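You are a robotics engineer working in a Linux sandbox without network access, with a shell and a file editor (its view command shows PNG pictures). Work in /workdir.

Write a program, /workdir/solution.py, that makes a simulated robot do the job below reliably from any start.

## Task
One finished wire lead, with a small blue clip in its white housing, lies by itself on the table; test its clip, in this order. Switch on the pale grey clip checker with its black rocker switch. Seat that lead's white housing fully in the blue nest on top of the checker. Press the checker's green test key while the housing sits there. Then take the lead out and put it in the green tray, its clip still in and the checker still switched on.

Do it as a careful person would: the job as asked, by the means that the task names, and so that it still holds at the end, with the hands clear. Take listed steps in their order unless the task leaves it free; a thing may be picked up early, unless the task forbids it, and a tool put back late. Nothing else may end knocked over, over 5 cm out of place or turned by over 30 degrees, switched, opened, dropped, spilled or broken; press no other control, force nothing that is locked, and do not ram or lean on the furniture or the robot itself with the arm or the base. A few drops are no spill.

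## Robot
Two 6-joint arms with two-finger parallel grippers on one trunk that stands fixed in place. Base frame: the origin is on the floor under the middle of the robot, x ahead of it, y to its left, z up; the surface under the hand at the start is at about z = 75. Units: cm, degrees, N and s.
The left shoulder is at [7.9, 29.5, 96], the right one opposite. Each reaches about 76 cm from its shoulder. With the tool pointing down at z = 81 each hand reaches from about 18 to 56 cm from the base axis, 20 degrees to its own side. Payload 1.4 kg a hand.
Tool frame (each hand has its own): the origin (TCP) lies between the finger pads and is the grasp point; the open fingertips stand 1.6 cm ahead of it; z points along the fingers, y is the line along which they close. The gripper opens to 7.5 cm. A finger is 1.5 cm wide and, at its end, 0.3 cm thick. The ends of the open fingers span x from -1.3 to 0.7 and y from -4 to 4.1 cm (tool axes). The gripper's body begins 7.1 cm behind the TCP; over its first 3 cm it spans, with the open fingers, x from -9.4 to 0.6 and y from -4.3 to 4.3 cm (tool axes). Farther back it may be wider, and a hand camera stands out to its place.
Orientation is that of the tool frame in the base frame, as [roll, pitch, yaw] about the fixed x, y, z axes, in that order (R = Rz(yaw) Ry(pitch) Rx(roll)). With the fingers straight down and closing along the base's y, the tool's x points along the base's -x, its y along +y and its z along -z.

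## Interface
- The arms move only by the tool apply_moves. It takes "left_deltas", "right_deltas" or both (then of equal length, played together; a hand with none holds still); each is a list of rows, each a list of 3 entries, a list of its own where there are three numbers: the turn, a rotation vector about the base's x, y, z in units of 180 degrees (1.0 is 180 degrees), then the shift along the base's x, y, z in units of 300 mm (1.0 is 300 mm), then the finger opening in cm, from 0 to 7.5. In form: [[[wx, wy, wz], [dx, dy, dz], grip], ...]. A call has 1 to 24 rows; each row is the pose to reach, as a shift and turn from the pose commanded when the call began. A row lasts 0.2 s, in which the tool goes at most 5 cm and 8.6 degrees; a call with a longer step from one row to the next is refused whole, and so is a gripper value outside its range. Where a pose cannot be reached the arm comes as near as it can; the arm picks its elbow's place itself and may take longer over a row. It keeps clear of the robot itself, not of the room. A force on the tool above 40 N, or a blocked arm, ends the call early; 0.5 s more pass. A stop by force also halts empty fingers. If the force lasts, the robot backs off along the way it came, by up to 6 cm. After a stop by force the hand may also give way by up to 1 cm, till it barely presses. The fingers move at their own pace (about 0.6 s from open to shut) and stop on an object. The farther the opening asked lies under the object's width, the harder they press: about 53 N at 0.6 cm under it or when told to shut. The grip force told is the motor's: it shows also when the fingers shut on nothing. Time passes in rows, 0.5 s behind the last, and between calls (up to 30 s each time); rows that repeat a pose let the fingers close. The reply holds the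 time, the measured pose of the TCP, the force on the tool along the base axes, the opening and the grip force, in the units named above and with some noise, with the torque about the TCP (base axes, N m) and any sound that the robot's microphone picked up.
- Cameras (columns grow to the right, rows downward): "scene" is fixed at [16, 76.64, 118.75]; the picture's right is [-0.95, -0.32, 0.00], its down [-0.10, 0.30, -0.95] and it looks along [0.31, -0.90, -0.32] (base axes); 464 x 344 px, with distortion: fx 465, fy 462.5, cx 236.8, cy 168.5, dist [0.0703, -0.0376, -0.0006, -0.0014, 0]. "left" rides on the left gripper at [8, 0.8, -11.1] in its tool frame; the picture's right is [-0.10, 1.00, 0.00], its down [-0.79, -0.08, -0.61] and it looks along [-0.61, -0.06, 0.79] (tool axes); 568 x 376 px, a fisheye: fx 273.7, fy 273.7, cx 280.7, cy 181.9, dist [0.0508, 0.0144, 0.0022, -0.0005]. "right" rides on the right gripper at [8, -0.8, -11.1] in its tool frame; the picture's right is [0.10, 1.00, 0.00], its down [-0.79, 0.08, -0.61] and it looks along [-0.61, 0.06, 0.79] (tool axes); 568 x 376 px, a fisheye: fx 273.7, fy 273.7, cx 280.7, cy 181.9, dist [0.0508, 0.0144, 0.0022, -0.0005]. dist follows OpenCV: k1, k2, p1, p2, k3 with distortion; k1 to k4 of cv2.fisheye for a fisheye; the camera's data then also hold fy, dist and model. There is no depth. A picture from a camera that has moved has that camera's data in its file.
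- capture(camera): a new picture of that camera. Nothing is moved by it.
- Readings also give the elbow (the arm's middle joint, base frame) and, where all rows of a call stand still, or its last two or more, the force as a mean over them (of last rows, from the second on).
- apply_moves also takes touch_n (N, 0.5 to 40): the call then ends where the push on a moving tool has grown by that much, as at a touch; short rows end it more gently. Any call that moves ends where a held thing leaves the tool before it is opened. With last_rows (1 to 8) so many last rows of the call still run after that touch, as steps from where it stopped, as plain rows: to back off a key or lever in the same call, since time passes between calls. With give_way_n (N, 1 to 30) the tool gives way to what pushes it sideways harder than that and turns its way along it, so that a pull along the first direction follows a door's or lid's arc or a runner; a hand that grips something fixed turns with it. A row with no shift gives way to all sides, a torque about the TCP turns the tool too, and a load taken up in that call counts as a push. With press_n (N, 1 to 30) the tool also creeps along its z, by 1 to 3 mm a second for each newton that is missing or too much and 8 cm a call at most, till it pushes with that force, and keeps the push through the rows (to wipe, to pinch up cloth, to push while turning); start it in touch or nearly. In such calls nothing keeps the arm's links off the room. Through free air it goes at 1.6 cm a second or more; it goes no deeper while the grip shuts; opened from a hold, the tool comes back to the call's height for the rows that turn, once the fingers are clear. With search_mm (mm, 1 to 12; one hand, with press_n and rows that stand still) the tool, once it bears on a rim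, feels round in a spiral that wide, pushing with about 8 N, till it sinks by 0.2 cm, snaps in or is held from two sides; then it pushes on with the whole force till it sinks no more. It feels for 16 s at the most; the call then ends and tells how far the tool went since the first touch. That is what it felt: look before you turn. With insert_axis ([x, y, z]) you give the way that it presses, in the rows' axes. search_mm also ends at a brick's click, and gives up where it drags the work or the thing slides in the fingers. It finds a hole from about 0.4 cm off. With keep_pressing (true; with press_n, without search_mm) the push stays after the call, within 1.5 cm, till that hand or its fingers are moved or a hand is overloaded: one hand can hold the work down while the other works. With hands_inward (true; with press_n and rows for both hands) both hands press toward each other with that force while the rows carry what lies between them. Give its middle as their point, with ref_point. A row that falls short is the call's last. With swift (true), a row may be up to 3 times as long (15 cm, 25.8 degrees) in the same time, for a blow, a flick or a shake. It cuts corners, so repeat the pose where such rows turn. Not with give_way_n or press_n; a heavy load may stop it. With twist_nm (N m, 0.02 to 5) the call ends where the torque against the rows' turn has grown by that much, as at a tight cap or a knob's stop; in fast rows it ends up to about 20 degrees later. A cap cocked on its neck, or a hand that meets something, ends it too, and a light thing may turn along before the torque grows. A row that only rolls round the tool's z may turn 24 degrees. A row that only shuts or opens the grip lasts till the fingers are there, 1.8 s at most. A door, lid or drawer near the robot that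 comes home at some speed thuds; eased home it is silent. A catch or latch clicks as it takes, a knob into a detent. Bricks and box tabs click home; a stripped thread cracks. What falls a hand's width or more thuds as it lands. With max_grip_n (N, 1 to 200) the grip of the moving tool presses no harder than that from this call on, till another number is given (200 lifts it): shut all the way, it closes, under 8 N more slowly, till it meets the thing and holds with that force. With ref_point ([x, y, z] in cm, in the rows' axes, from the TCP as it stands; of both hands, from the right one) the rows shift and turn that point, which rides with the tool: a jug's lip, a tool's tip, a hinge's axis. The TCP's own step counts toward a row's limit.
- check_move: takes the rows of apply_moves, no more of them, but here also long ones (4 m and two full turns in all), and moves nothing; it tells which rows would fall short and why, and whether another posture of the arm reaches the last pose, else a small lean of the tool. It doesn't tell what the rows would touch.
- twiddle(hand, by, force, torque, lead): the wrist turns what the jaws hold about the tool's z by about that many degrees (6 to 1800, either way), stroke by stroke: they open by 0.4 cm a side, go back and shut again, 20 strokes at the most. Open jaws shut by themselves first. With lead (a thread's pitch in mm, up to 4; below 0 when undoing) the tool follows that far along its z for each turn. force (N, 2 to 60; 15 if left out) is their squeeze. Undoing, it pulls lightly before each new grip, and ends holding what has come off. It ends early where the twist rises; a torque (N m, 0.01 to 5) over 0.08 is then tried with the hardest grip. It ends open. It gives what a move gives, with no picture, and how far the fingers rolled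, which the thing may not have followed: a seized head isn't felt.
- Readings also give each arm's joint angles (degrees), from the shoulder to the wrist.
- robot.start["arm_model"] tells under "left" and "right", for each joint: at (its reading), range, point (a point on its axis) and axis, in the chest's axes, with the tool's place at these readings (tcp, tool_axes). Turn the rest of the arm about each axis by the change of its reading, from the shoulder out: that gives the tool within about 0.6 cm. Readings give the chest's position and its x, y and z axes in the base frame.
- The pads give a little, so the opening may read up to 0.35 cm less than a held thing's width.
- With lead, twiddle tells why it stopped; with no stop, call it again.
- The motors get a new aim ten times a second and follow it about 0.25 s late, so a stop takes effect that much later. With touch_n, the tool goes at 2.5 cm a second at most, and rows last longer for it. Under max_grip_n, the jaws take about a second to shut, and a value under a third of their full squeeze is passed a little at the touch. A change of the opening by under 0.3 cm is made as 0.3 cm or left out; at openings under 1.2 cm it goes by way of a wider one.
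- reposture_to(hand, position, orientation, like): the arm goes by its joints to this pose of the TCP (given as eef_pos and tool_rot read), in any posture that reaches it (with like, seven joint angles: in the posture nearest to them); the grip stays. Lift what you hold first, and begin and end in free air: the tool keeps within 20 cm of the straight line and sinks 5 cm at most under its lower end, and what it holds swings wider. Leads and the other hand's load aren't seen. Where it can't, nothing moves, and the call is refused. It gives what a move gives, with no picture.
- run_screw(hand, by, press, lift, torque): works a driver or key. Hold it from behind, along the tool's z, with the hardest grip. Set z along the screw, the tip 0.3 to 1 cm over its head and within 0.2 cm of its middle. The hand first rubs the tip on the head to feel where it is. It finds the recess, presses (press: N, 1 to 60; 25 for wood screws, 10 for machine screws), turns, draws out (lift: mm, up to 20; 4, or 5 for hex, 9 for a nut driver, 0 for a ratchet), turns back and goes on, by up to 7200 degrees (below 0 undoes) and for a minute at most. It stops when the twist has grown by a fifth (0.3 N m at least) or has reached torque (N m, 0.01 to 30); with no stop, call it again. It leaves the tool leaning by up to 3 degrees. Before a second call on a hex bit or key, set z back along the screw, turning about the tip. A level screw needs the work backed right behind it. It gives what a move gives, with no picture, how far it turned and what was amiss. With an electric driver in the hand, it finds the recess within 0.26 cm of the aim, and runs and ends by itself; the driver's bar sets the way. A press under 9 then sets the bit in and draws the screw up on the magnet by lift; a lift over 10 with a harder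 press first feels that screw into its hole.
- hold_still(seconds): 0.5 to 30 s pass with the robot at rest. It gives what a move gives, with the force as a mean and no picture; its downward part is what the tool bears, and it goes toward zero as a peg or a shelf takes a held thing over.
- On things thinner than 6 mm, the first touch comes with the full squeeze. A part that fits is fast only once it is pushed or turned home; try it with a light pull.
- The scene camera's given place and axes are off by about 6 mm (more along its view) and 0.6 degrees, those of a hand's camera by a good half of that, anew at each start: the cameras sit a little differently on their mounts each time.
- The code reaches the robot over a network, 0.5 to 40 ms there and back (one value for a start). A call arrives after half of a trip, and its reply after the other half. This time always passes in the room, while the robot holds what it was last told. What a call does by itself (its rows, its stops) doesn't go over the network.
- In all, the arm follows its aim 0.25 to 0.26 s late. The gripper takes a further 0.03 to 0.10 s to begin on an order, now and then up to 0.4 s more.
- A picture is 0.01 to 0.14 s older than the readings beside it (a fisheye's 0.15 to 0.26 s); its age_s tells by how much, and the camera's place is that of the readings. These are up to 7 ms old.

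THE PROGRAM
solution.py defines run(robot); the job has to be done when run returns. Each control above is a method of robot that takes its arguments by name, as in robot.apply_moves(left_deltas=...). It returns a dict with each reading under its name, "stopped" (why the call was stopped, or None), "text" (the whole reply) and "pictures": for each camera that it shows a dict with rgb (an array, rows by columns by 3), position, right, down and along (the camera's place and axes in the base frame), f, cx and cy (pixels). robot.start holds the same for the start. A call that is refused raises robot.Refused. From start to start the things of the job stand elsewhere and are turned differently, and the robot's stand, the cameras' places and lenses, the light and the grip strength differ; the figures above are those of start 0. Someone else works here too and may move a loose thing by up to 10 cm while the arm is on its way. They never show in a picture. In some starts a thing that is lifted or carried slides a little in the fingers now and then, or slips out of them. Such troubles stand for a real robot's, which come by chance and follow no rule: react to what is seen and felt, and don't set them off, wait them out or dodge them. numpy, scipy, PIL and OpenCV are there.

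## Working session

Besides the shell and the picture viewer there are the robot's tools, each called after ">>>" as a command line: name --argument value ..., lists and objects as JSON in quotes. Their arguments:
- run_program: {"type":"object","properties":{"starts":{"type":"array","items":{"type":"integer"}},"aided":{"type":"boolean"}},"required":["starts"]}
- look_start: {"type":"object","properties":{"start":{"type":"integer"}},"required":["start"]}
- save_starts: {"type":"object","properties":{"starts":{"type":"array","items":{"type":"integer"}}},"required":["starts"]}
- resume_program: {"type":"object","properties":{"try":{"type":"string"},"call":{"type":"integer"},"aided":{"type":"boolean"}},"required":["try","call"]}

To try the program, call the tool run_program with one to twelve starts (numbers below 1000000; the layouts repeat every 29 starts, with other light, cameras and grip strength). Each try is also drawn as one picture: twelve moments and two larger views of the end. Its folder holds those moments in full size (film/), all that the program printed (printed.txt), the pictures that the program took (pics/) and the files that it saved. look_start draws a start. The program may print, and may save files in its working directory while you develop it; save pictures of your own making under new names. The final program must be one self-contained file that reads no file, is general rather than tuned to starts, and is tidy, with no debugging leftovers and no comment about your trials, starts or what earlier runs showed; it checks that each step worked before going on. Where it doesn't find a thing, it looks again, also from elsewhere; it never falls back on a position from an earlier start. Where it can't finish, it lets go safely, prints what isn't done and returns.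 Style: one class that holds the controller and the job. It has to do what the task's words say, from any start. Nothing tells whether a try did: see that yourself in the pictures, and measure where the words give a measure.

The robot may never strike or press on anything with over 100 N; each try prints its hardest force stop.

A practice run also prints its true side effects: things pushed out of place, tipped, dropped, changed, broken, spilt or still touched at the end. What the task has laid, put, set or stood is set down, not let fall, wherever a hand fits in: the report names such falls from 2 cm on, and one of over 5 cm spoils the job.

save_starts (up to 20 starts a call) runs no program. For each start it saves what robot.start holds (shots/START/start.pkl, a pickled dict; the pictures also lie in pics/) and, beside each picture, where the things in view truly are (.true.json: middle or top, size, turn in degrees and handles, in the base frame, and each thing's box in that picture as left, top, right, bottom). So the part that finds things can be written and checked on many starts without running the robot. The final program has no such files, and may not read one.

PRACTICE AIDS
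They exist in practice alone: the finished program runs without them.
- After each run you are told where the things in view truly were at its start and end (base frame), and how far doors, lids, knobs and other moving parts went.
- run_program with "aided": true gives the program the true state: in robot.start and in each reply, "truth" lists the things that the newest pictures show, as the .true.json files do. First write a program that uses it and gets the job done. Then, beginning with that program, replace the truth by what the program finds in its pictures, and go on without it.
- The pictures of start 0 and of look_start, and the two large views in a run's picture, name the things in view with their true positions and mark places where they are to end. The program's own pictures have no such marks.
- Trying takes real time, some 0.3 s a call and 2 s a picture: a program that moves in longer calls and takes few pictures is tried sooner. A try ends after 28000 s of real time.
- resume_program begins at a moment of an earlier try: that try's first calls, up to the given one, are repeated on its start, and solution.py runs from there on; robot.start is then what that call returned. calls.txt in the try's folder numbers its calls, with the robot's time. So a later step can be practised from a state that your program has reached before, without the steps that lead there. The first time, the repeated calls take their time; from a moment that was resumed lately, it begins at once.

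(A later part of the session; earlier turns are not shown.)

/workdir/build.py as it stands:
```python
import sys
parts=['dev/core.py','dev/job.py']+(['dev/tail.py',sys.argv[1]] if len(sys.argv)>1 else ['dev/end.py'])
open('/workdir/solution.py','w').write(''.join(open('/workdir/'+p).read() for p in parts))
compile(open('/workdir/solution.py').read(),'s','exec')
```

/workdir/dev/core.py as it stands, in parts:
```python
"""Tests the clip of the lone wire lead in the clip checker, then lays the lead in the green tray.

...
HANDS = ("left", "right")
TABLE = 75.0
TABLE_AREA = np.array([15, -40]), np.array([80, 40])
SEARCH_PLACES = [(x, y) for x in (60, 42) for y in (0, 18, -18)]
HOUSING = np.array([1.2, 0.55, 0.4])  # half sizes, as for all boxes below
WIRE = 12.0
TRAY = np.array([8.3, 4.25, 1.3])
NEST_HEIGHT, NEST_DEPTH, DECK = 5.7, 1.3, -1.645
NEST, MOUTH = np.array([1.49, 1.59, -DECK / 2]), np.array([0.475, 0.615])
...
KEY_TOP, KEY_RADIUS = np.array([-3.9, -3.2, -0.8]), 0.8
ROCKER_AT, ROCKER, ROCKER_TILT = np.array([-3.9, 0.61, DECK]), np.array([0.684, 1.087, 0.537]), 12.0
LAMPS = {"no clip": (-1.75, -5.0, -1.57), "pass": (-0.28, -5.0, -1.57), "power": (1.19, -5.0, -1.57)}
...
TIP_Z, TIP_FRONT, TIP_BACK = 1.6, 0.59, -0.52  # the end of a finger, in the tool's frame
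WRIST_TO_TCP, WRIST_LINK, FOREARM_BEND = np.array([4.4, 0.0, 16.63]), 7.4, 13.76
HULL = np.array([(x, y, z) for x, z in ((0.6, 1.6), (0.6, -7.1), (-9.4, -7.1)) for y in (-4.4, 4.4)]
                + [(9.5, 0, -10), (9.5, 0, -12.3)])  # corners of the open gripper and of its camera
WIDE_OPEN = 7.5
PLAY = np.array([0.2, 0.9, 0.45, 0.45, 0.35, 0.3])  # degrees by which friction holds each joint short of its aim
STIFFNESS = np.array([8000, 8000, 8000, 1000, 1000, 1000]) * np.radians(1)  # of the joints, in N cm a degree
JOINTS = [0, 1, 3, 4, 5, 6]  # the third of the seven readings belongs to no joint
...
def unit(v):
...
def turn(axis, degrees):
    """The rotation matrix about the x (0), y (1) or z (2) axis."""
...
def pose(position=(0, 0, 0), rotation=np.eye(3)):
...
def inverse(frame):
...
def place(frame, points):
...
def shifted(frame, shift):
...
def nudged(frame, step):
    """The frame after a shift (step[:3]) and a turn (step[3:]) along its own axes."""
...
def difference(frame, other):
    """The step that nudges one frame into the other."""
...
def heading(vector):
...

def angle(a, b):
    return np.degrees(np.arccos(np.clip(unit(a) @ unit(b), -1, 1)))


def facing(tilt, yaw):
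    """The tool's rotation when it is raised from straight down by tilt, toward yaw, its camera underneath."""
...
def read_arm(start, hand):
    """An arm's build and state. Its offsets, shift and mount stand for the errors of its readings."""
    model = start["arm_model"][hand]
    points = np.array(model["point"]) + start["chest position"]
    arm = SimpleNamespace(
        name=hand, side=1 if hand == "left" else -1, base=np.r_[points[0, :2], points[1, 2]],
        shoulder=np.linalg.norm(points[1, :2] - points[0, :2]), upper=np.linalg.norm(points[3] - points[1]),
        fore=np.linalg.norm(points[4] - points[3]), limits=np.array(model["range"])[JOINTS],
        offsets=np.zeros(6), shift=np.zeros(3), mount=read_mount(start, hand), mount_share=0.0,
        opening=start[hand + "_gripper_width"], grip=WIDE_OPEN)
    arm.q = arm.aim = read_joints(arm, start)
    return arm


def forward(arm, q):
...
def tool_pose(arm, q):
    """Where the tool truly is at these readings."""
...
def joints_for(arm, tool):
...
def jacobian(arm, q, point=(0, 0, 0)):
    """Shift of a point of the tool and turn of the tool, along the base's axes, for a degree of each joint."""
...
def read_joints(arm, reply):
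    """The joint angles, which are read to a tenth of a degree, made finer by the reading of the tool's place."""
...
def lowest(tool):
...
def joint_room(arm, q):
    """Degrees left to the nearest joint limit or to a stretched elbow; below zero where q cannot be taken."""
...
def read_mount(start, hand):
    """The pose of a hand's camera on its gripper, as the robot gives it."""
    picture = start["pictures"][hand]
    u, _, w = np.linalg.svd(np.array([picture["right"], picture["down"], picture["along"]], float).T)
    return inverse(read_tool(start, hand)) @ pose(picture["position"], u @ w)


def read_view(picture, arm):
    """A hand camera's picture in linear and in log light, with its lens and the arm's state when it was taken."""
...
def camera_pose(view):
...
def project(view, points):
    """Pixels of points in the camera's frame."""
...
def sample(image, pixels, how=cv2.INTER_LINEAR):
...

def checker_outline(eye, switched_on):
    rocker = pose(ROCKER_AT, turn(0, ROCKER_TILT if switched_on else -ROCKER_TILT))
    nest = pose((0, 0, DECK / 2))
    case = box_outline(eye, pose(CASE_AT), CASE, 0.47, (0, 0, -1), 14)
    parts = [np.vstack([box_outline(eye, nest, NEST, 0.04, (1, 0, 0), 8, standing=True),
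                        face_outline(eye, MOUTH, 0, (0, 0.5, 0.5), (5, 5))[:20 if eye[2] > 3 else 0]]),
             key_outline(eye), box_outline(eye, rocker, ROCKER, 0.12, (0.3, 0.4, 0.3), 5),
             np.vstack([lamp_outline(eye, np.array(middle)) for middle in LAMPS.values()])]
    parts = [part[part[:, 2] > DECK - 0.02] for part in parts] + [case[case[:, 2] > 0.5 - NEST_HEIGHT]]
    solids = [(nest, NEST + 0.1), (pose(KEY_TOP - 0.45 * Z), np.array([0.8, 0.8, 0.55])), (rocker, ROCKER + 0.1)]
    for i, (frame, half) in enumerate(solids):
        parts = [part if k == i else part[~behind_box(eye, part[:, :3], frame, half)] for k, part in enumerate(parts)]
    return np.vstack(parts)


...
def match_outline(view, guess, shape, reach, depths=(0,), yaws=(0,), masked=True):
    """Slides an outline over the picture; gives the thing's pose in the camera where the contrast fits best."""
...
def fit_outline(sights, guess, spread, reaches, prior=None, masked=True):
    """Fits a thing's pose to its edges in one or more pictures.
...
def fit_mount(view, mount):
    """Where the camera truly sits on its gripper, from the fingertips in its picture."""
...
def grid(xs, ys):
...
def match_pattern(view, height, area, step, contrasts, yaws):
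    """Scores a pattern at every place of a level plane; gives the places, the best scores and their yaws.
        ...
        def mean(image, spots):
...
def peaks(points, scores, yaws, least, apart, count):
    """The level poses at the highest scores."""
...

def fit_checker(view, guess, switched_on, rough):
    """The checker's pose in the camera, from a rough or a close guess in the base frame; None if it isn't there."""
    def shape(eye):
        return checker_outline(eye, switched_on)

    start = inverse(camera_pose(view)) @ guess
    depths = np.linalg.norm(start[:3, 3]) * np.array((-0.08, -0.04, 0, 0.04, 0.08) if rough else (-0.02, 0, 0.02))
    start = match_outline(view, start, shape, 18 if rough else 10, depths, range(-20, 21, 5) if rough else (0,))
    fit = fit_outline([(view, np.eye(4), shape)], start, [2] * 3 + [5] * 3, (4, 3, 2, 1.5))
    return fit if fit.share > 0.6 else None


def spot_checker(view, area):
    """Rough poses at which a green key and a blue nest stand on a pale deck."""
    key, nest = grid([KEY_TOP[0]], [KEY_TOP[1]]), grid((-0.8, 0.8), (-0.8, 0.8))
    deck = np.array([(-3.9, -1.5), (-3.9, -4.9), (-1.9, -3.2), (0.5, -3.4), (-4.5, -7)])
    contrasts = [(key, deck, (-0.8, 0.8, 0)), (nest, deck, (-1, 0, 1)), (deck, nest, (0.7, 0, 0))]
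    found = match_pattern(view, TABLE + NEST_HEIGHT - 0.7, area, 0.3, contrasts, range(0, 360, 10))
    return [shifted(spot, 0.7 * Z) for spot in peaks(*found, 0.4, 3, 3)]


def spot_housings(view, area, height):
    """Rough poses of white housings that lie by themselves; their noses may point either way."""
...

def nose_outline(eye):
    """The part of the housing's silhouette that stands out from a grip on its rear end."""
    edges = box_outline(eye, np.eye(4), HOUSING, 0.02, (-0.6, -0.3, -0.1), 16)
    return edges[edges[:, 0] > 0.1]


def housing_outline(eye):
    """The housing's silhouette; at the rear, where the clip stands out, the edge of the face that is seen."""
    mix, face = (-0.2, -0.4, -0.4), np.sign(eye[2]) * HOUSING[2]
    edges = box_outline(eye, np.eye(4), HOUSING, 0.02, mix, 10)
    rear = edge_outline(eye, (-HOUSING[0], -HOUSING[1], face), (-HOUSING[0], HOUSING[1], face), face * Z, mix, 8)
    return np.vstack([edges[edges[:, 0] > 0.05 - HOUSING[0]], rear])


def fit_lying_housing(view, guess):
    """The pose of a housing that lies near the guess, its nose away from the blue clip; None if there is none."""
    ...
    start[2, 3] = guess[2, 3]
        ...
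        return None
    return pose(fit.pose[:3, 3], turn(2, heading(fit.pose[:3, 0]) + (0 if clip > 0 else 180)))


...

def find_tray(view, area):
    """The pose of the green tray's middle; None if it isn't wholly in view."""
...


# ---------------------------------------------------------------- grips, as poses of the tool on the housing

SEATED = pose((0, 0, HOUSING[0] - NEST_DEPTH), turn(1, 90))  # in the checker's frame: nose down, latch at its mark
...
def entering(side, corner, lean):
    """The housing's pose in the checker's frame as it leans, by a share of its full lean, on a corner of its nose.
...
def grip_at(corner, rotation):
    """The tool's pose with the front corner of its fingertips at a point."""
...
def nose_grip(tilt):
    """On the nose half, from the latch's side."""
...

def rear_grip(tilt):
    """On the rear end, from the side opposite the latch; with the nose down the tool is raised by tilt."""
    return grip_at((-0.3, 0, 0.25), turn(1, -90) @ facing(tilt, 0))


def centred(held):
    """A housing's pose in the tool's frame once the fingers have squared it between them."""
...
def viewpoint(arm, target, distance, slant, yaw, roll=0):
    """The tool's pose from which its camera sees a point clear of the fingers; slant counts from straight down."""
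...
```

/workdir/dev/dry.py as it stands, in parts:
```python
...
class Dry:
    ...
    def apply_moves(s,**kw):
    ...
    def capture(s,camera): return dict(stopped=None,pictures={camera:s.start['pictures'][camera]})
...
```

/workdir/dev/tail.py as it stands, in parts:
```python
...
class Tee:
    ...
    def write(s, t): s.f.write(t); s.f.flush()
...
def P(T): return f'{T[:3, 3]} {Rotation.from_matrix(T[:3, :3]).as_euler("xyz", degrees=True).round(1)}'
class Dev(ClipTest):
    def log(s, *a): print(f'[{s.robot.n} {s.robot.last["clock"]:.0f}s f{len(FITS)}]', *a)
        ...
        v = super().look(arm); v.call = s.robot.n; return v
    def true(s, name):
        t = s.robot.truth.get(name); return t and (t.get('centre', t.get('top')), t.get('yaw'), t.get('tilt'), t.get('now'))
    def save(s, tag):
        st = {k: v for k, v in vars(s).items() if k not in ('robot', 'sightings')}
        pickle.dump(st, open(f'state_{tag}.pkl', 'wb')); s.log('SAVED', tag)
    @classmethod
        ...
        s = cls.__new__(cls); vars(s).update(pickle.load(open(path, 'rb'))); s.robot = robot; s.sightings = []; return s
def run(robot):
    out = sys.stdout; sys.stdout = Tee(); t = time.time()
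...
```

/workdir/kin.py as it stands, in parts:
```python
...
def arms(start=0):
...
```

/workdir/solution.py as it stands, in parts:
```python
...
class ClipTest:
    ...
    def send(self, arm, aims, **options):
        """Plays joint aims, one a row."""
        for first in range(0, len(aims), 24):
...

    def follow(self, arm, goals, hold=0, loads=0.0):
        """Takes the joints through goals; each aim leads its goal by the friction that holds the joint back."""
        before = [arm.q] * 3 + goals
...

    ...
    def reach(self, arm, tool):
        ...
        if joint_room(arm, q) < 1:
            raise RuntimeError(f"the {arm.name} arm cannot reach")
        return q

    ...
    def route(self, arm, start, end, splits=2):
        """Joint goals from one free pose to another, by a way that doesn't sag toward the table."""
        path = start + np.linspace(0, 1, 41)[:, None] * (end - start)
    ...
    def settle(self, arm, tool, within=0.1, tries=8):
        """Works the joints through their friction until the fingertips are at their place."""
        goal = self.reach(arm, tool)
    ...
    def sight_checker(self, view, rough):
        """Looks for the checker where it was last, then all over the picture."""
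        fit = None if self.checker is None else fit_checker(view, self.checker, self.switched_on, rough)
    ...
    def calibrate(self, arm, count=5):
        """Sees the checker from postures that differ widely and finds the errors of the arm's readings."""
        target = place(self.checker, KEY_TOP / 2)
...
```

View /workdir/pics/p.png

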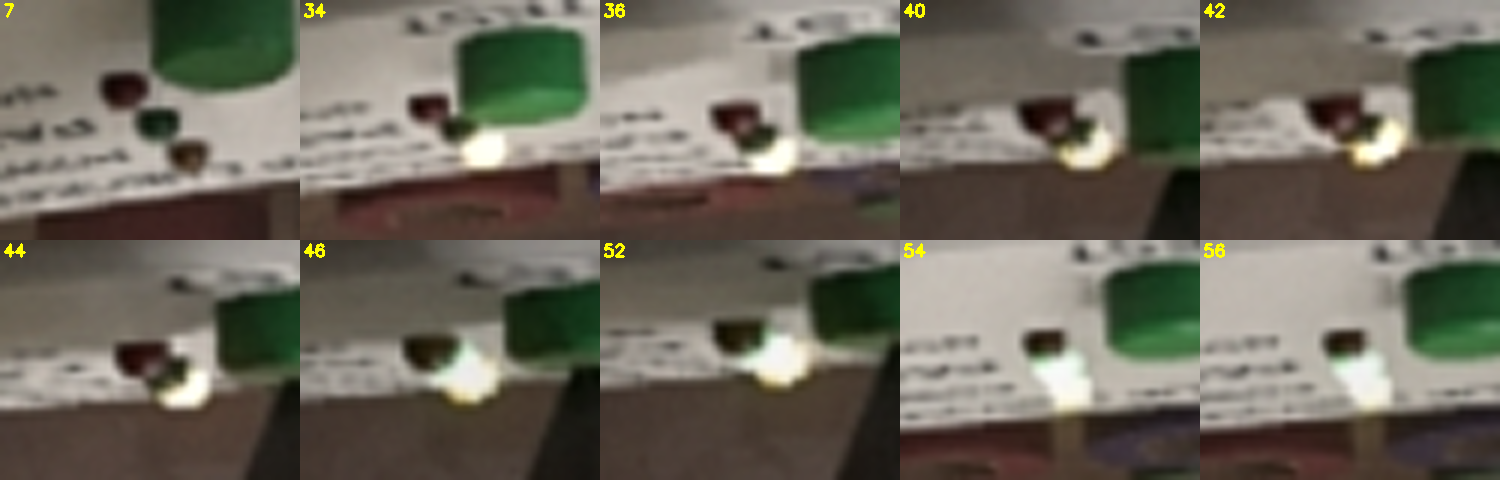

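```bash
cd /workdir && cp dev/core.py dev/core_v1.py && cp dev/job.py dev/job_v1.py && python3 - <<'EOF'
p='/workdir/dev/core.py'; s=open(p).read()
def rep(a,b):
    global s
    assert s.count(a)==1,(s.count(a),a)
    s=s.replace(a,b)
rep("WIRE = 12.0\n","NOSE, WIRE_END = np.array([1.2, 0, 0]), np.array([-13.4, 3.3, 0])\n")
rep("TRAY = np.array([8.3, 4.25, 1.3])\n","TRAY, TRAY_WALL = np.array([8.3, 4.25, 1.3]), 0.25\n")
rep("""WIDE_OPEN = 7.5
PLAY = np.array([0.2, 0.9, 0.45, 0.45, 0.35, 0.3])""","""FINGERTIP = np.array([TIP_FRONT, 0, TIP_Z])
WIDE_OPEN, AJAR = 7.5, 2.8
FINGERS = np.array([(x, side * (AJAR / 2 + 0.3 + 0.2 * back), TIP_Z - back) for back in range(7) for side in (-1, 1)
                    for x in (TIP_FRONT, TIP_BACK - 0.88 * back)])
PLAY = np.array([0.18, 0.7, 0.45, 0.4, 0.33, 0.3])""")
rep("np.array([8000, 8000, 8000, 1000, 1000, 1000]) * np.radians(1)  # of the joints, in N cm a degree","np.array([8000, 8000, 8000, 1000, 1000, 1000])  # of the joints, in N cm a radian")
rep("""opening=start[hand + "_gripper_width"], grip=WIDE_OPEN)""","""opening=start[hand + "_gripper_width"], grip=WIDE_OPEN, load=np.zeros(6), held=None, parked=False)""")
rep("""def checker_outline(eye, switched_on):
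    rocker = pose(ROCKER_AT, turn(0, ROCKER_TILT if switched_on else -ROCKER_TILT))""","""def checker_outline(eye, lit):
    rocker = pose(ROCKER_AT, turn(0, ROCKER_TILT if "power" in lit else -ROCKER_TILT))""")
rep("for middle in LAMPS.values()])]","for name, middle in LAMPS.items() if name not in lit])]")
rep("def fit_checker(view, guess, switched_on, rough):","def fit_checker(view, guess, lit, rough):")
rep("checker_outline(eye, switched_on)","checker_outline(eye, lit)")
rep('''def spot_checker(''','''def lit_lamps(view, checker):
    """The lamps that are not darker than the deck beside them."""
    to_camera = inverse(camera_pose(view)) @ checker
    lamps = np.array(list(LAMPS.values())) + 0.12 * Z
    own, deck = (sample(view.log, project(view, place(to_camera, points))[None])[0].max(1) for points in (lamps, lamps + 1.2 * Y))
    return {name for name, light in zip(LAMPS, own) if light > np.median(deck) - 0.1}


def spot_checker(''')
a=s.index('def nose_outline'); b=s.index('def housing_outline'); s=s[:a]+s[b:]
a=s.index('def find_tray'); b=s.index('# ---------------------------------------------------------------- grips')
s=s[:a]+'''def fit_tray(view, guess):
    """The pose of the green tray's middle, if it stands near the guess."""
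    to_camera = inverse(camera_pose(view))
    start = camera_pose(view) @ match_outline(view, to_camera @ guess, tray_outline, 12, yaws=range(-8, 9, 2))
    start[2, 3] = guess[2, 3]
    fit = fit_outline([(view, to_camera, tray_outline)], start, [2, 2, 0.1, 0.3, 0.3, 10], (6, 4, 3))
    return level(fit.pose, guess[2, 3]) if fit.share > 0.25 else None


def find_tray(view):
    """The pose of the green tray's middle; None if it isn't wholly in view."""
    long, short = (-6, -2, 2, 6), (-2.5, 0, 2.5)
    walls = [(grid([7.2 * side], short), grid([10 * side], short), (-1, 1, 0)) for side in (-1, 1)]
    walls += [(grid(long, [3.2 * side]), grid(long, [6 * side]), (-1, 1, 0)) for side in (-1, 1)]
    spots = peaks(*match_pattern(view, TABLE + TRAY[2], TABLE_AREA, 0.3, walls, range(0, 180, 4)), 0.5, 5, 2)
    return first(fit_tray(view, spot) for spot in spots)


'''+s[b:]
rep('''def angle(a, b):
    return np.degrees(np.arccos(np.clip(unit(a) @ unit(b), -1, 1)))
''','''def level(frame, height):
    return pose((*frame[:2, 3], height), turn(2, heading(frame[:3, 0])))


def first(results):
    return next((result for result in results if result is not None), None)
''')
rep("    return pose(fit.pose[:3, 3], turn(2, heading(fit.pose[:3, 0]) + (0 if clip > 0 else 180)))","    return level(fit.pose, guess[2, 3]) @ pose(rotation=turn(2, 0 if clip > 0 else 180))")
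rep('''def rear_grip(tilt):
    """On the rear end, from the side opposite the latch; with the nose down the tool is raised by tilt."""
    return grip_at((-0.3, 0, 0.25), turn(1, -90) @ facing(tilt, 0))
''','''def reversed_nose_grip(tilt):
    """On the nose half, from the latch's side, with the camera over the nose."""
    return grip_at((1.35, 0, -HOUSING[2]), facing(tilt, 180))


def rear_grip(tilt=60):
    """On the rear end, from the side opposite the latch; with the nose down the tool is raised by tilt."""
    return grip_at((-0.35, 0, 0.25), turn(1, -90) @ facing(tilt, 0))


def layings():
    """Poses of the housing in the tray's frame with its nose on the floor and its wire rising, the flattest first."""
    chord = turn(2, heading(NOSE - WIRE_END)).T
    options = product(range(0, 80, 5), range(-180, 180, 15), (0, -15, 15), (6.7, 6.0, 5.3), (0, 180))
    for rise, roll, skew, out, end in sorted(options, key=lambda o: o[0] + 12 * abs(np.sin(np.radians(o[1]))) - 8 * o[3] + abs(o[2]) / 8):
        housing = pose(turn(2, end + skew) @ (out * X), turn(2, end + skew) @ turn(1, rise) @ turn(0, roll) @ chord) @ pose(-NOSE)
        yield shifted(housing, (TRAY_WALL - TRAY[2] + abs(housing[2, :3]) @ HOUSING - housing[2, 3]) * Z)


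def clears_tray(tool):
    """Whether a gripper, given in the tray's frame, keeps off the tray's floor, walls and rim."""
    fingers = place(tool, FINGERS)
    inside = np.all(abs(fingers[:, :2]) < TRAY[:2] - TRAY_WALL - 0.4, axis=1) & (fingers[:, 2] > -0.3 - TRAY[2])
    return np.all(inside | (fingers[:, 2] > TRAY[2] + 0.5)) and place(tool, HULL[2:])[:, 2].min() > TRAY[2] + 1.5
''')
open(p,'w').write(s)
EOF
cat > dev/job.py <<'EOF'


# ---------------------------------------------------------------- the job

class ClipTest:
    """Drives the two arms and does the job. A step that fails raises RuntimeError."""

    def __init__(self, robot):
        self.robot = robot
        self.arms = [read_arm(robot.start, hand) for hand in HANDS]
        self.checker = self.tray = self.lead = None  # where each was last seen
        self.sightings, self.lit = [], set()
        self.surveyed = self.seated = self.tested = self.in_tray = False
        for arm in self.arms:
            self.learn_mount(read_view(robot.start["pictures"][arm.name], arm))

    # ------------------------------------------------------------ controller

    def tool(self, arm):
        return tool_pose(arm, arm.q)

    def other(self, arm):
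        return self.arms[arm is self.arms[0]]

    def room(self, arm, *tools):
        return min(joint_room(arm, joints_for(arm, tool)) for tool in tools)

    def reach(self, arm, tool):
        q = joints_for(arm, tool)
        if joint_room(arm, q) < 1:
            raise RuntimeError(f"the {arm.name} arm cannot reach")
        return q

    def send(self, arm, aims):
        """Plays joint aims, one a row."""
        arm.parked = False
        for at in range(0, len(aims), 24):
            start, part = forward(arm, arm.aim), aims[at:at + 24]
            rows = [[(Rotation.from_matrix(tool[:3, :3] @ start[:3, :3].T).as_rotvec() / np.pi).tolist(),
                     ((tool[:3, 3] - start[:3, 3]) / 30).tolist(), arm.grip] for tool in (forward(arm, q) for q in part)]
            reply = self.robot.apply_moves(**{arm.name + "_deltas": rows})
            for each in self.arms:
                each.q, each.opening = read_joints(each, reply), reply[each.name + "_gripper_width"]
            arm.aim = arm.q if reply["stopped"] else part[-1]
            for each in self.arms:
                if each.held is not None and each.opening < HOUSING[1]:
                    self.lead, each.held = self.tool(each) @ each.held, None
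                    raise RuntimeError("the lead slipped out of the fingers")
            if reply["stopped"]:
                raise RuntimeError(reply["stopped"])

    def follow(self, arm, goals, loads=np.zeros((1, 6)), hold=0):
        """Takes the joints through goals; each aim leads its goal by the friction that holds the joint back."""
        before = np.array([arm.q] * 3 + goals)[:-3]
        aims = list(goals + PLAY * np.tanh((goals - before) / 0.15) + loads)
        arm.load = loads[-1]
        self.send(arm, aims + aims[-1:] * hold)

    def slide(self, arm, tool, step=1.2):
        """Moves the tool along a straight line, slowing toward its end."""
        start = self.tool(arm)
        way = difference(start, tool)
        count = int(1.3 * np.sqrt(np.linalg.norm(way / (1, 1, 1, 3, 3, 3)) / step) ** 1.6 * 1.6) + 1
        shares = np.sin(np.pi / 2 * np.arange(1, count + 1) / count)
        self.follow(arm, [self.reach(arm, nudged(start, way * share)) for share in shares])

    def settle(self, arm, tool, within):
        """Works the joints through their friction until the fingertips are at their place."""
        for _ in range(8):
            miss = difference(self.tool(arm) @ pose(FINGERTIP), tool @ pose(FINGERTIP))
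            if np.linalg.norm(miss[:3]) < within and np.linalg.norm(miss[3:]) < 1:
                return
            self.slide(arm, tool)

    def push(self, arm, point, *stages):
        """Goes through stages: a pose, the force that a point of the tool is to exert there, and a number of rows.

        The joints are soft, so each is aimed past its goal by as much as that force bends it."""
        goals, loads = [arm.q], [arm.load]
        for tool, force, rows in stages:
            goal = self.reach(arm, tool)
            load = np.degrees(force @ np.degrees(jacobian(arm, goal, point)[:3]) / STIFFNESS)
            goals += list(np.linspace(goals[-1], goal, rows + 1)[1:])
            loads += list(np.linspace(loads[-1], load, rows + 1)[1:])
        self.follow(arm, goals[1:], np.array(loads[1:]))

    def route(self, arm, start, end, splits=2):
        """Joint goals from one free pose to another, by a way that doesn't sag toward the table."""
        tools = [tool_pose(arm, q) for q in np.linspace(start, end, 41)]
        heights = np.array([lowest(tool) for tool in tools])
        sag = min(heights[0], heights[-1], TABLE + 12) - heights.min()
        if sag > 1 and splits:
            via = joints_for(arm, shifted(tools[heights.argmin()], (sag + 2) * Z))
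            if joint_room(arm, via) > 1:
                return self.route(arm, start, via, splits - 1) + self.route(arm, via, end, splits - 1)
        steps = np.array([difference(a, b) for a, b in zip(tools, tools[1:])])
        count = int(40 * max(np.linalg.norm(steps[:, :3], axis=1).max() / 3.3, np.linalg.norm(steps[:, 3:], axis=1).max() / 6)) + 3
        even = np.arange(1, count + 1) / count
        return list(start + (even / 2 + (1 - np.cos(np.pi * even)) / 4)[:, None] * (end - start))

    def travel(self, arm, tool):
        self.follow(arm, self.route(arm, arm.q, self.reach(arm, tool)), hold=1)

    def go(self, arm, tool):
        """Travels to a pose once the other arm is out of the way."""
        self.park(self.other(arm))
        self.travel(arm, tool)

    def park(self, arm):
        if not arm.parked:
            self.travel(arm, pose(arm.base + (22, 2 * arm.side, 2), facing(0, 0)))
            arm.parked = True

    def back_off(self, arm, distance):
        self.slide(arm, self.tool(arm) @ pose(-distance * Z))

    def set_grip(self, arm, opening):
        if arm.grip != opening:
            arm.grip = opening
            self.send(arm, [arm.aim] * 3)

    def grasp(self, arm, housing):
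        """Shuts the fingers on a housing whose pose is known."""
        held = centred(inverse(self.tool(arm)) @ housing)
        self.set_grip(arm, 0.0)
        if abs(arm.opening - 2 * HOUSING[1]) > 0.4:
            self.set_grip(arm, AJAR)
            raise RuntimeError("the fingers missed the housing")
        arm.held = held

    def release(self, arm):
        self.lead, arm.held = self.tool(arm) @ arm.held, None
        self.set_grip(arm, AJAR)

    def look(self, arm):
        view = read_view(self.robot.capture(camera=arm.name)["pictures"][arm.name], arm)
        self.learn_mount(view)
        return view

    # ------------------------------------------------------------ finding things

    def learn_mount(self, view):
        arm = view.arm
        if arm.mount_share < 0.85 and view.opening > 6:
            mount, share = fit_mount(view, arm.mount)
            if share > max(arm.mount_share, 0.5):
                arm.mount, arm.mount_share = mount, share

    def search(self, name, find, arm, near=None):
        """Looks at one place after another, the last known one first, until find gives something."""
        start = arm.base if near is None else near[:3, 3]
        places = sorted(SEARCH_PLACES, key=lambda point: np.linalg.norm(point - start[:2]))
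        for point in ([] if near is None else [start]) + places:
            point = np.array([*point[:2], TABLE])
            views = [(each, viewpoint(each, point, 32, slant, heading(point - each.base) / 2))
                     for each in (arm, self.other(arm)) for slant in (10, 20, 35, 50)]
            for each, tool in [view for view in views if self.room(*view) > 8][:1]:
                self.go(each, tool)
                found = find(self.look(each))
                if found is not None:
                    return found
        raise RuntimeError(f"the {name} is not to be seen")

    def sight_checker(self, view, rough=True):
        """Looks for the checker where it was last, then all over the picture."""
        fit = None if self.checker is None else fit_checker(view, self.checker, self.lit, rough)
        fit = fit or first(fit_checker(view, spot, self.lit, True) for spot in spot_checker(view, TABLE_AREA))
        if fit:
            self.checker = camera_pose(view) @ fit.pose
        return fit

    def check_checker(self, arm):
        """Sights the checker anew from where the arm is; gives the picture."""
        view, before = self.look(arm), self.checker
        if not self.sight_checker(view, rough=False):
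            self.back_off(arm, 5)
            self.search("checker", self.sight_checker, arm, before)
            raise RuntimeError("the checker was lost from view")
        if np.linalg.norm(self.checker[:3, 3] - before[:3, 3]) > 1.5:
            raise RuntimeError("the checker has moved")
        return view

    def sight_lead(self, view):
        spots = list(spot_housings(view, TABLE_AREA, TABLE + 0.6))
        if self.lead is not None:
            spots.sort(key=lambda spot: np.linalg.norm(spot[:3, 3] - self.lead[:3, 3]))
        return first(fit_lying_housing(view, level(spot, TABLE + HOUSING[2])) for spot in spots)

    def sight_held(self, arm, guess):
        """The pose of a housing that stands out against a gripper."""
        view = self.look(arm)
        to_camera = inverse(camera_pose(view))
        start = camera_pose(view) @ match_outline(view, to_camera @ guess, housing_outline, 16, masked=False)
        fit = fit_outline([(view, to_camera, housing_outline)], start, [0.5] * 3 + [1.5] * 3, (3, 2, 1.5), guess, masked=False)
        if fit.share < 0.4:
            raise RuntimeError("the housing is not to be seen in the fingers")
        return fit.pose

    def calibrate(self, arm, count=5):
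        """Sees the checker from postures that differ widely and finds the errors of the arm's readings."""
        target = place(self.checker, KEY_TOP / 2)
        tools = [viewpoint(arm, target, distance, slant, heading(target - arm.base) + yaw, roll)
                 for distance, slant, yaw, roll in product((22, 30, 40), (30, 45, 60), (-35, 0, 35), (-60, 0, 60))]
        postures = [joints_for(arm, tool) for tool in tools if lowest(tool) > TABLE + 11
                    and place(inverse(self.checker) @ tool, HULL)[:, 0].max() < 3]
        postures = np.array([q for q in postures if joint_room(arm, q) > 10])
        taken = [postures.mean(0)]
        for _ in range(2 * count):
            q = postures[np.linalg.norm(postures[:, None] - taken, axis=2).min(1).argmax()]
            taken.append(q)
            self.go(arm, tool_pose(arm, q))
            view = self.look(arm)
            fit = self.sight_checker(view)
            if fit:
                self.sightings.append((view, fit))
                self.solve_calibration()
            if sum(view.arm is arm for view, _ in self.sightings) >= count:
                return
        raise RuntimeError("the checker is not seen well enough")

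    def solve_calibration(self):
        spread = np.r_[np.tile([2, 2, 2, 2, 2, 4, 0.5, 0.5, 0.5], 2)]

        def misses(values):
            for arm, own in zip(self.arms, values[:18].reshape(2, 9)):
                arm.offsets, arm.shift = own[:6], own[6:]
            self.checker = pose((*values[18:20], TABLE + NEST_HEIGHT), turn(2, values[20]))
            return np.concatenate([values[:18] / spread] + [
                difference(self.checker, camera_pose(view) @ fit.pose) / np.sqrt(np.diag(fit.covariance) + np.repeat((0.01, 0.06), 3))
                for view, fit in self.sightings])

        start = np.r_[np.zeros(18), self.checker[:2, 3], heading(self.checker[:3, 0])]
        return misses(least_squares(misses, start, loss="soft_l1", f_scale=2).x)

    # ------------------------------------------------------------ planning

    def can_seat(self, arm, held):
        tools = [self.checker @ housing @ inverse(held) for housing in (SEATED, entering(arm.side, np.full(3, 0.4), 1))]
        return self.room(arm, *tools) > 5 and place(tools[0], HULL[2:])[:, 2].min() > TABLE + 2.8

    def laying(self, arm, held):
        """The tool's pose in the tray's frame at which the arm lets the lead go; None if it cannot."""
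        tools = (housing @ inverse(held) for housing in layings())
        return first(tool for tool in tools if clears_tray(tool)
                     and self.room(arm, self.tray @ tool, shifted(self.tray @ tool, 7 * Z)) > 6)

    def holder(self):
        """The arm that is to work at the nest: if possible one that can also reach the tray."""
        held = inverse(rear_grip())
        return max(self.arms, key=lambda arm: (self.can_seat(arm, held), -np.linalg.norm(self.tray[:3, 3] - arm.base)))

    def picking(self):
        """The arm and the grip with which to pick the lead up."""
        arm = self.holder()
        grips = [nose_grip(tilt) for tilt in (10, 20, 30, 40)] + [reversed_nose_grip(tilt) for tilt in (15, 30, 40)]
        for arm, grip in product((arm, self.other(arm)) if self.tested else (self.other(arm), arm), grips):
            if self.room(arm, self.lead @ grip, shifted(self.lead @ grip, 8 * Z)) > 8:
                return arm, grip
        raise RuntimeError("the lead lies out of reach")

    def meeting_place(self, giver, taker, grip):
        """A pose of the housing in free air at which both arms have room."""
        def room(housing):
            tools = {giver.name: housing @ inverse(giver.held), taker.name: housing @ grip}
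            if min(place(housing, WIRE_END)[2], *map(lowest, tools.values())) < TABLE + 9:
                return -1
            return min(min(self.room(arm, tools[arm.name], tools[arm.name] @ pose(-9 * Z)),
                           2 * arm.side * place(tools[arm.name], -WRIST_TO_TCP)[1]) for arm in self.arms)

        return max((pose((x, 0, TABLE + 16), turn(2, yaw) @ turn(1, pitch) @ turn(0, roll)) for x, yaw, pitch, roll
                    in product((36, 42), range(0, 360, 30), (0, 30, 50, 70), range(0, 360, 20))), key=room)

    # ------------------------------------------------------------ steps

    def survey(self):
        left, right = self.arms
        self.sightings = []
        self.search("checker", self.sight_checker, left)
        self.calibrate(left)
        self.tray = self.search("green tray", find_tray, left)
        self.calibrate(right)
        self.surveyed = True

    def press(self, arm, spot, force):
        """Presses a spot of the checker with the shut fingertips and reads the lamps."""
        options = [(each, grip_at(spot, facing(tilt, -each.side * yaw)))
                   for each in (arm, self.other(arm)) for tilt in (48, 55, 62) for yaw in (0, 15)]
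        arm, grip = max(options, key=lambda option: min(self.room(option[0], self.checker @ option[1]), 12))

        def above(height, back=0):
            return self.checker @ shifted(grip, (-back, 0, height))

        self.go(arm, above(6, 4))
        self.check_checker(arm)
        self.set_grip(arm, 0.0)
        self.slide(arm, above(2.2))
        self.check_checker(arm)
        self.settle(arm, above(0.7), 0.15)
        self.push(arm, FINGERTIP, (above(-0.1), 0 * Z, 3), (above(-0.3), -force * Z, 3), (above(-0.3), -force * Z, 3),
                  (above(-0.1), 0 * Z, 2), (above(1.5), 0 * Z, 2))
        self.slide(arm, above(6, 4))
        self.lit = lit_lamps(self.check_checker(arm), self.checker)

    def switch_on(self):
        self.press(self.arms[1], ROCKER_AT + (0, -0.65, 0.67), 4)
        if "power" not in self.lit:
            raise RuntimeError("the power lamp stays dark")

    def pick_up(self):
        arm = self.holder()
        self.lead = self.search("lead", self.sight_lead, arm if self.tested else self.other(arm), self.lead)
        self.in_tray = self.tested and self.lies_in_tray()
        if self.in_tray:
            return
        arm, grip = self.picking()

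        def sight(height):
            lead = fit_lying_housing(self.look(arm), level(self.lead, height + HOUSING[2]))
            if lead is None:
                raise RuntimeError("the lead is no longer where it was")
            self.lead = lead

        self.go(arm, shifted(self.lead @ grip, 6 * Z))
        self.set_grip(arm, AJAR)
        sight(TABLE)
        self.slide(arm, shifted(self.lead @ grip, 2 * Z))
        sight(TABLE)
        for _ in range(3):
            self.settle(arm, shifted(self.lead @ grip, 0.6 * Z), 0.15)
            self.push(arm, FINGERTIP, (shifted(self.lead @ grip, -0.3 * Z), -0.5 * Z, 4), (shifted(self.lead @ grip, -0.3 * Z), -1.5 * Z, 2))
            sight(place(self.tool(arm), FINGERTIP)[2])
            miss = place(inverse(self.lead) @ self.tool(arm), FINGERTIP) - place(grip, FINGERTIP)
            if abs(miss[0]) < 0.2 and abs(miss[1]) < 0.4:
                break
        self.grasp(arm, self.lead)
        self.slide(arm, shifted(self.lead @ grip, 8 * Z))

    def hand_over(self, giver):
        taker = self.other(giver)
        grip = rear_grip() if inverse(giver.held)[2, 3] > 0 else reversed_nose_grip(15)
        self.go(giver, self.meeting_place(giver, taker, grip) @ inverse(giver.held))
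        housing = expected = self.tool(giver) @ giver.held
        self.set_grip(taker, AJAR)
        self.travel(taker, housing @ grip @ pose(-9 * Z))
        for back in (4, 1.5):
            self.slide(taker, housing @ grip @ pose(-back * Z))
            housing = self.sight_held(taker, pose(housing[:3, 3], expected[:3, :3]))
        self.settle(taker, housing @ grip, 0.12)
        self.grasp(taker, housing)
        self.release(giver)
        self.back_off(giver, 8)
        taker.held = centred(inverse(self.tool(taker)) @ self.sight_held(taker, self.tool(taker) @ taker.held))

    def seat(self, arm):
        """Leans the housing on a corner of its nose, feels that into a corner of the mouth, then rights it."""
        signs = np.array([1, arm.side, 1])

        def tool(corner, lean):
            return self.checker @ entering(arm.side, np.array(corner), lean) @ inverse(arm.held)

        def push(*stages):
            self.push(arm, place(arm.held, NOSE), *[(tool(corner, lean), self.checker[:3, :3] @ (signs * force), rows)
                                                    for corner, lean, force, rows in stages])
            return signs * place(inverse(self.checker) @ self.tool(arm) @ arm.held, signs * HOUSING) - (*MOUTH, 0)

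        self.go(arm, tool((-2, -0.25, 6), 1))
        self.check_checker(arm)
        self.slide(arm, tool((-0.6, -0.25, 1.8), 1))
        self.check_checker(arm)
        self.settle(arm, tool((-0.6, -0.25, 0.5), 1), 0.13)
        x, y, z = push(((-0.6, -0.25, -0.2), 1, (0, 0, 0), 3), ((-0.6, -0.25, -0.2), 1, (0, 0, -1), 1),
                       ((0.4, -0.25, -0.3), 1, (0.5, 0, -1.5), 7))
        x, y, z = push(((x, y, z), 1, (0.3, 0, -1.5), 1), ((x, 0.25, z - 0.2), 1, (0.3, 2.5, -1.5), 5),
                       ((x, 0.15, z - 0.5), 0, (0.5, 1.5, -2), 6))
        if z < -0.7:
            home = (x - 0.05, np.clip(y, -0.1, 0), -NEST_DEPTH)
            x, y, z = push((home, 0, (0, 0, -3), 3), (home, 0, (0, 0, -6), 3), (home, 0, (0, 0, -6), 1), (home, 0, (0, 0, -0.5), 2))
        if z > 0.4 - NEST_DEPTH:
            push(((x, y, z), 0, (0, 0, 0), 2), ((x, y, 2), 0, (0, 0, 0), 5))
            raise RuntimeError("the housing did not enter the nest")
        self.release(arm)
        self.seated = True
        self.back_off(arm, 7)

    def test(self):
        self.press(self.holder(), KEY_TOP, 6)
        self.tested = "pass" in self.lit
        if not self.tested:
            self.take_out()
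            raise RuntimeError("the pass lamp stays dark")

    def take_out(self):
        arm, grip = self.holder(), SEATED @ rear_grip() @ pose((-0.1, 0, -0.05))
        self.go(arm, self.checker @ shifted(grip, (-5, 0, 5)))
        self.set_grip(arm, AJAR)
        self.check_checker(arm)
        self.slide(arm, self.checker @ shifted(grip, (-1.5, 0, 2.5)))
        self.check_checker(arm)
        self.slide(arm, self.checker @ shifted(grip, 0.7 * Z))
        self.settle(arm, self.checker @ grip, 0.15)
        self.seated = False
        self.grasp(arm, self.checker @ SEATED)
        self.slide(arm, shifted(self.tool(arm), 2.5 * Z), 0.5)
        self.slide(arm, shifted(self.tool(arm), (-2, 0, 5)))

    def lies_in_tray(self):
        return np.all(abs(place(inverse(self.tray), self.lead[:3, 3])[:2]) < TRAY[:2] - TRAY_WALL)

    def put_in_tray(self, arm):
        self.tray = self.search("green tray", find_tray, arm, self.tray)
        grip = self.laying(arm, arm.held)
        if grip is None:
            return self.hand_over(arm)

        def sight():
            tray = fit_tray(self.look(arm), self.tray)
            if tray is None:
                raise RuntimeError("the green tray is no longer where it was")
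            self.tray = tray

        self.go(arm, shifted(self.tray @ grip, 7 * Z))
        sight()
        self.slide(arm, shifted(self.tray @ grip, 3.5 * Z))
        sight()
        self.settle(arm, shifted(self.tray @ grip, 0.8 * Z), 0.3)
        down = shifted(self.tray @ grip, -0.2 * Z)
        self.push(arm, place(arm.held, NOSE), (down, 0 * Z, 4), (down, -1 * Z, 2))
        self.release(arm)
        self.slide(arm, shifted(self.tool(arm), 8 * Z))

    def advance(self):
        """Takes the step that the state of the job calls for."""
        arm = first(arm for arm in self.arms if arm.held is not None)
        if not self.surveyed:
            self.survey()
        elif "power" not in self.lit and arm is None:
            self.switch_on()
        elif self.seated:
            self.take_out() if self.tested else self.test()
        elif arm is None:
            self.pick_up()
        elif self.tested:
            self.put_in_tray(arm)
        elif self.can_seat(arm, arm.held):
            self.seat(arm)
        else:
            self.hand_over(arm)

    def withdraw(self):
        for arm in self.arms:
            if not arm.parked:
                self.back_off(arm, 5)

    def run(self):
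        for _ in range(30):
            try:
                self.advance()
            except RuntimeError as trouble:
                print("Trying again:", trouble)
                self.withdraw()
            if self.in_tray:
                break
        for arm in self.arms:
            self.park(arm)
EOF
python3 - <<'EOF'
p='/workdir/dev/tail.py'; s=open(p).read()
s=s.replace("""    def true(s, name):""","""    def advance(s):
        s.save(f'{s.robot.n + s.base:03d}', quiet=True); return super().advance()
    base = 0
    def true(s, name):""")
s=s.replace("""    def save(s, tag):""","""    def save(s, tag, quiet=False):""").replace("s.log('SAVED', tag)","quiet or s.log('SAVED', tag)")
s=s.replace("def run(robot):","""def _wrap(name):
    f = getattr(ClipTest, name)
    def g(s, *a, **k):
        r = f(s, *a, **k); note(s, name, a, r); return r
    setattr(Dev, name, g)
def note(s, name, a, r):
    arm = a[0] if a and hasattr(a[0], 'q') else None; lead = s.true('finished wire lead') or ''
    if name == 'settle': s.log('  settled', (s.tool(arm) @ pose(FINGERTIP))[:3, 3] - (a[1] @ pose(FINGERTIP))[:3, 3])
    elif name == 'push':
        at = place(inverse(s.checker) @ s.tool(arm), a[1]); s.log('  pushed', at if abs(at[:2]).max() < 7 else place(s.tool(arm), a[1]), s.robot.last[arm.name + '_ft_force'])
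    elif name == 'check_checker': s.log('  checker', P(s.checker))
    elif name == 'sight_held': s.log('  held', difference(a[1], r), lead)
    elif name == 'search': s.log('  found', a[0], P(r) if isinstance(r, np.ndarray) else '')
    elif name == 'grasp': s.log('  grasped', arm.name, arm.opening, place(inverse(arm.held), FINGERTIP), lead)
    elif name in ('laying', 'meeting_place'): s.log('  ' + name, r is not None and P(r))
    elif name == 'picking': s.log('  picking', r[0].name, P(r[1]))
    elif name == 'calibrate': s.log('  calibrated', arm.name, arm.offsets, arm.shift, arm.mount[:3, 3], round(arm.mount_share, 2), abs(s.solve_calibration()[18:]).max().round(1))
    else: s.log(name.upper(), s.lit, lead)
for _n in 'settle push check_checker sight_held search grasp laying meeting_place picking calibrate survey switch_on pick_up hand_over seat test take_out put_in_tray withdraw'.split(): _wrap(_n)
def run(robot):""")
open(p,'w').write(s)
EOF
cat > dev/full.py <<'EOF'
def experiment(robot):
    j = Dev(robot); j.run(); j.log('END', j.in_tray)
EOF
python3 build.py dev/full.py; cat > dev/t_plan.py <<'EOF'
import sys,pickle,time; sys.path.insert(0,'/workdir'); import os; os.chdir('/tmp')
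from solution import *
lay=pickle.load(open('/workdir/dev/layouts.pkl','rb'))
for s,(c,t,yaw) in enumerate(lay):
    st=pickle.load(open(f'/workdir/shots/{s}/start.pkl','rb'))
    j=ClipTest.__new__(ClipTest); j.arms=[read_arm(st,h) for h in HANDS]; j.tested=False
    j.checker=pose(c+(23.5,7.7,5.3)); j.tray=pose(t,turn(2,yaw)); j.lead=pose(c)
    h=j.holder(); g,grip=j.picking(); g.held=inverse(grip); t0=time.time()
    M=j.meeting_place(g,h,rear_grip()); t1=time.time(); T=j.laying(h,inverse(rear_grip())); t2=time.time()
    H=T is not None and T@inverse(rear_grip())
    print(s,h.name,j.can_seat(h,inverse(rear_grip())),g.name,P(grip)[-18:],P(M),round(j.room(g,M@grip)),round(j.room(h,M@rear_grip())),T is not None and (P(H),place(H,WIRE_END)),round(t1-t0,1),round(t2-t1,1))
    if T is None:
        h.held=inverse(rear_grip()); M=j.meeting_place(h,g,reversed_nose_grip(15)); T=j.laying(g,inverse(reversed_nose_grip(15))); print('   back',P(M),j.room(h,M@rear_grip()),j.room(g,M@reversed_nose_grip(15)),P(T@inverse(reversed_nose_grip(15))))
EOF
python3 dev/t_plan.py
```

```text
0 left True right ] [180.  10. 180.] [42.  0. 91.] [ 20.  70. -60.] 16 35 ('[-5.57 -1.63  0.25] [-124.9   40.8 -173.4]', array([6.05, 1.62, 6.95])) 0.1 0.2
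1 left True right ] [180.  10. 180.] [42.  0. 91.] [ 20.  70. -60.] 16 35 ('[ 5.61 -1.23  0.02] [171.2  34.  -30.4]', array([-5.37,  1.44,  7.93])) 0.2 0.2
2 left True right ] [180.  10. 180.] [42.  0. 91.] [ 20.  70. -60.] 16 35 ('[-5.56 -0.26 -0.28] [-167.5   13.   167.4]', array([ 8.04, -0.  ,  2.05])) 0.2 0.0
3 right True left ] [180.  40. 180.] [42.  0. 91.] [-40.  70.  30.] 28 36 False 0.3 0.7
   back [36.  0. 91.] [0. 0. 0.] -81.87662447066214 -19.159412209370657 [-4.89  0.26 -0.2 ] [ -11.3   17.9 -167.1]
4 left True right ] [180.  10. 180.] [42.  0. 91.] [ 20.  70. -60.] 16 35 ('[-5.56 -0.26 -0.28] [-167.5   13.   167.4]', array([ 8.04, -0.  ,  2.05])) 0.2 0.0
5 right True left ] [180.  30. 180.] [42.  0. 91.] [-40.  70.  30.] 31 36 ('[ 5.49 -1.28  0.08] [130.   25.6 -25. ]', array([-5.37,  1.44,  8.15])) 0.2 0.3
6 left True right ] [180.  10. 180.] [42.  0. 91.] [ 20.  70. -60.] 16 35 ('[ 5.56  0.26 -0.28] [-167.5   13.   -12.6]', array([-8.04,  0.  ,  2.05])) 0.2 0.0
7 left True right ] [180.  10. 180.] [42.  0. 91.] [ 20.  70. -60.] 16 35 ('[ 5.56  0.26 -0.28] [-167.5   13.   -12.6]', array([-8.04,  0.  ,  2.05])) 0.1 0.0
8 left True right ] [180.  10. 180.] [42.  0. 91.] [ 20.  70. -60.] 16 35 ('[ 5.32  1.66 -0.13] [-152.6   16.1    3.5]', array([-7.77, -2.08,  2.13])) 0.1 0.0
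9 left True right ] [180.  10. 180.] [42.  0. 91.] [ 20.  70. -60.] 16 35 ('[5.42 1.65 0.11] [-139.2   28.7    4.8]', array([-7.11, -1.91,  4.65])) 0.1 0.1
10 right True left ] [180.  30. 180.] [42.  0. 91.] [-40.  70.  30.] 31 37 ('[-6.03 -0.26  0.24] [162.5  53.  158.5]', array([ 1.89, -0.  , 11.54])) 0.1 0.2
11 right True left ] [180.  30. 180.] [42.  0. 91.] [-40.  70.  30.] 31 37 ('[5.57 1.63 0.25] [-124.9   40.8    6.6]', array([-6.05, -1.62,  6.95])) 0.1 0.2
12 left True right ] [180.  10. 180.] [42.  0. 91.] [ 20.  70. -60.] 16 35 ('[-5.32 -1.66 -0.13] [-152.6   16.1 -176.5]', array([7.77, 2.08, 2.13])) 0.1 0.0
13 left True right ] [180.  10. 180.] [42.  0. 91.] [ 20.  70. -60.] 16 35 ('[ 5.34  1.62 -0.03] [-137.4   18.8    5.5]', array([-7.77, -2.08,  2.18])) 0.1 0.1
14 left True right ] [180.  10. 180.] [42.  0. 91.] [ 20.  70. -60.] 16 35 ('[-5.56 -0.26 -0.28] [-167.5   13.   167.4]', array([ 8.04, -0.  ,  2.05])) 0.1 0.0
15 left True right ] [180.  10. 180.] [42.  0. 91.] [ 20.  70. -60.] 16 35 ('[-5.53  1.22 -0.01] [158.5  26.  151.3]', array([ 6.05, -1.62,  6.95])) 0.1 0.1
16 left True right ] [180.  10. 180.] [42.  0. 91.] [ 20.  70. -60.] 16 35 ('[ 5.56  0.26 -0.28] [-167.5   13.   -12.6]', array([-8.04,  0.  ,  2.05])) 0.1 0.0
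17 left True right ] [180.  10. 180.] [42.  0. 91.] [ 20.  70. -60.] 16 35 ('[ 5.56  0.26 -0.28] [-167.5   13.   -12.6]', array([-8.04,  0.  ,  2.05])) 0.1 0.0
18 left True right ] [180.  10. 180.] [42.  0. 91.] [ 20.  70. -60.] 16 35 ('[5.44 1.7  0.07] [-156.    30.8    2.2]', array([-6.63, -1.78,  5.78])) 0.1 0.1
19 left True right ] [180.  10. 180.] [42.  0. 91.] [ 20.  70. -60.] 16 35 ('[ 5.56  0.26 -0.28] [-167.5   13.   -12.6]', array([-8.04,  0.  ,  2.05])) 0.1 0.0
20 left True right ] [180.  10. 180.] [42.  0. 91.] [ 20.  70. -60.] 16 35 ('[ 5.56  0.26 -0.28] [-167.5   13.   -12.6]', array([-8.04,  0.  ,  2.05])) 0.1 0.0
21 left True right ] [180.  10. 180.] [42.  0. 91.] [ 20.  70. -60.] 16 35 ('[5.64 1.65 0.28] [-125.9   45.7    5.9]', array([-5.37, -1.44,  8.01])) 0.1 0.2
22 left True right ] [180.  10. 180.] [42.  0. 91.] [ 20.  70. -60.] 16 35 ('[-5.61  1.23  0.02] [171.2  34.  149.6]', array([ 5.37, -1.44,  7.93])) 0.1 0.1
23 left True right ] [180.  10. 180.] [42.  0. 91.] [ 20.  70. -60.] 16 35 ('[ 5.56  0.26 -0.28] [-167.5   13.   -12.6]', array([-8.04,  0.  ,  2.05])) 0.1 0.0
24 right True left ] [180.  30. 180.] [42.  0. 91.] [-40.  70.  30.] 31 37 ('[6.3  0.26 0.3 ] [148.8  66.4 -33.5]', array([ 1.58,  0.  , 13.27])) 0.1 0.5
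25 left True right ] [180.  10. 180.] [42.  0. 91.] [ 20.  70. -60.] 16 35 ('[-5.56 -0.26 -0.28] [-167.5   13.   167.4]', array([ 8.04, -0.  ,  2.05])) 0.1 0.0
26 left True right ] [180.  10. 180.] [42.  0. 91.] [ 20.  70. -60.] 16 35 ('[-5.44  1.19 -0.28] [-167.5   13.   152.4]', array([ 7.77, -2.08,  2.05])) 0.1 0.0
27 right True left ] [180.  30. 180.] [42.  0. 91.] [-40.  70.  30.] 31 36 ('[-6.21 -0.26  0.29] [154.7  62.1 151.9]', array([-0.37,  0.  , 12.79])) 0.1 0.3
28 left True right ] [180.  10. 180.] [42.  0. 91.] [ 20.  70. -60.] 16 35 ('[-5.42 -1.65  0.11] [-139.2   28.7 -175.2]', array([7.11, 1.91, 4.65])) 0.1 0.1
```

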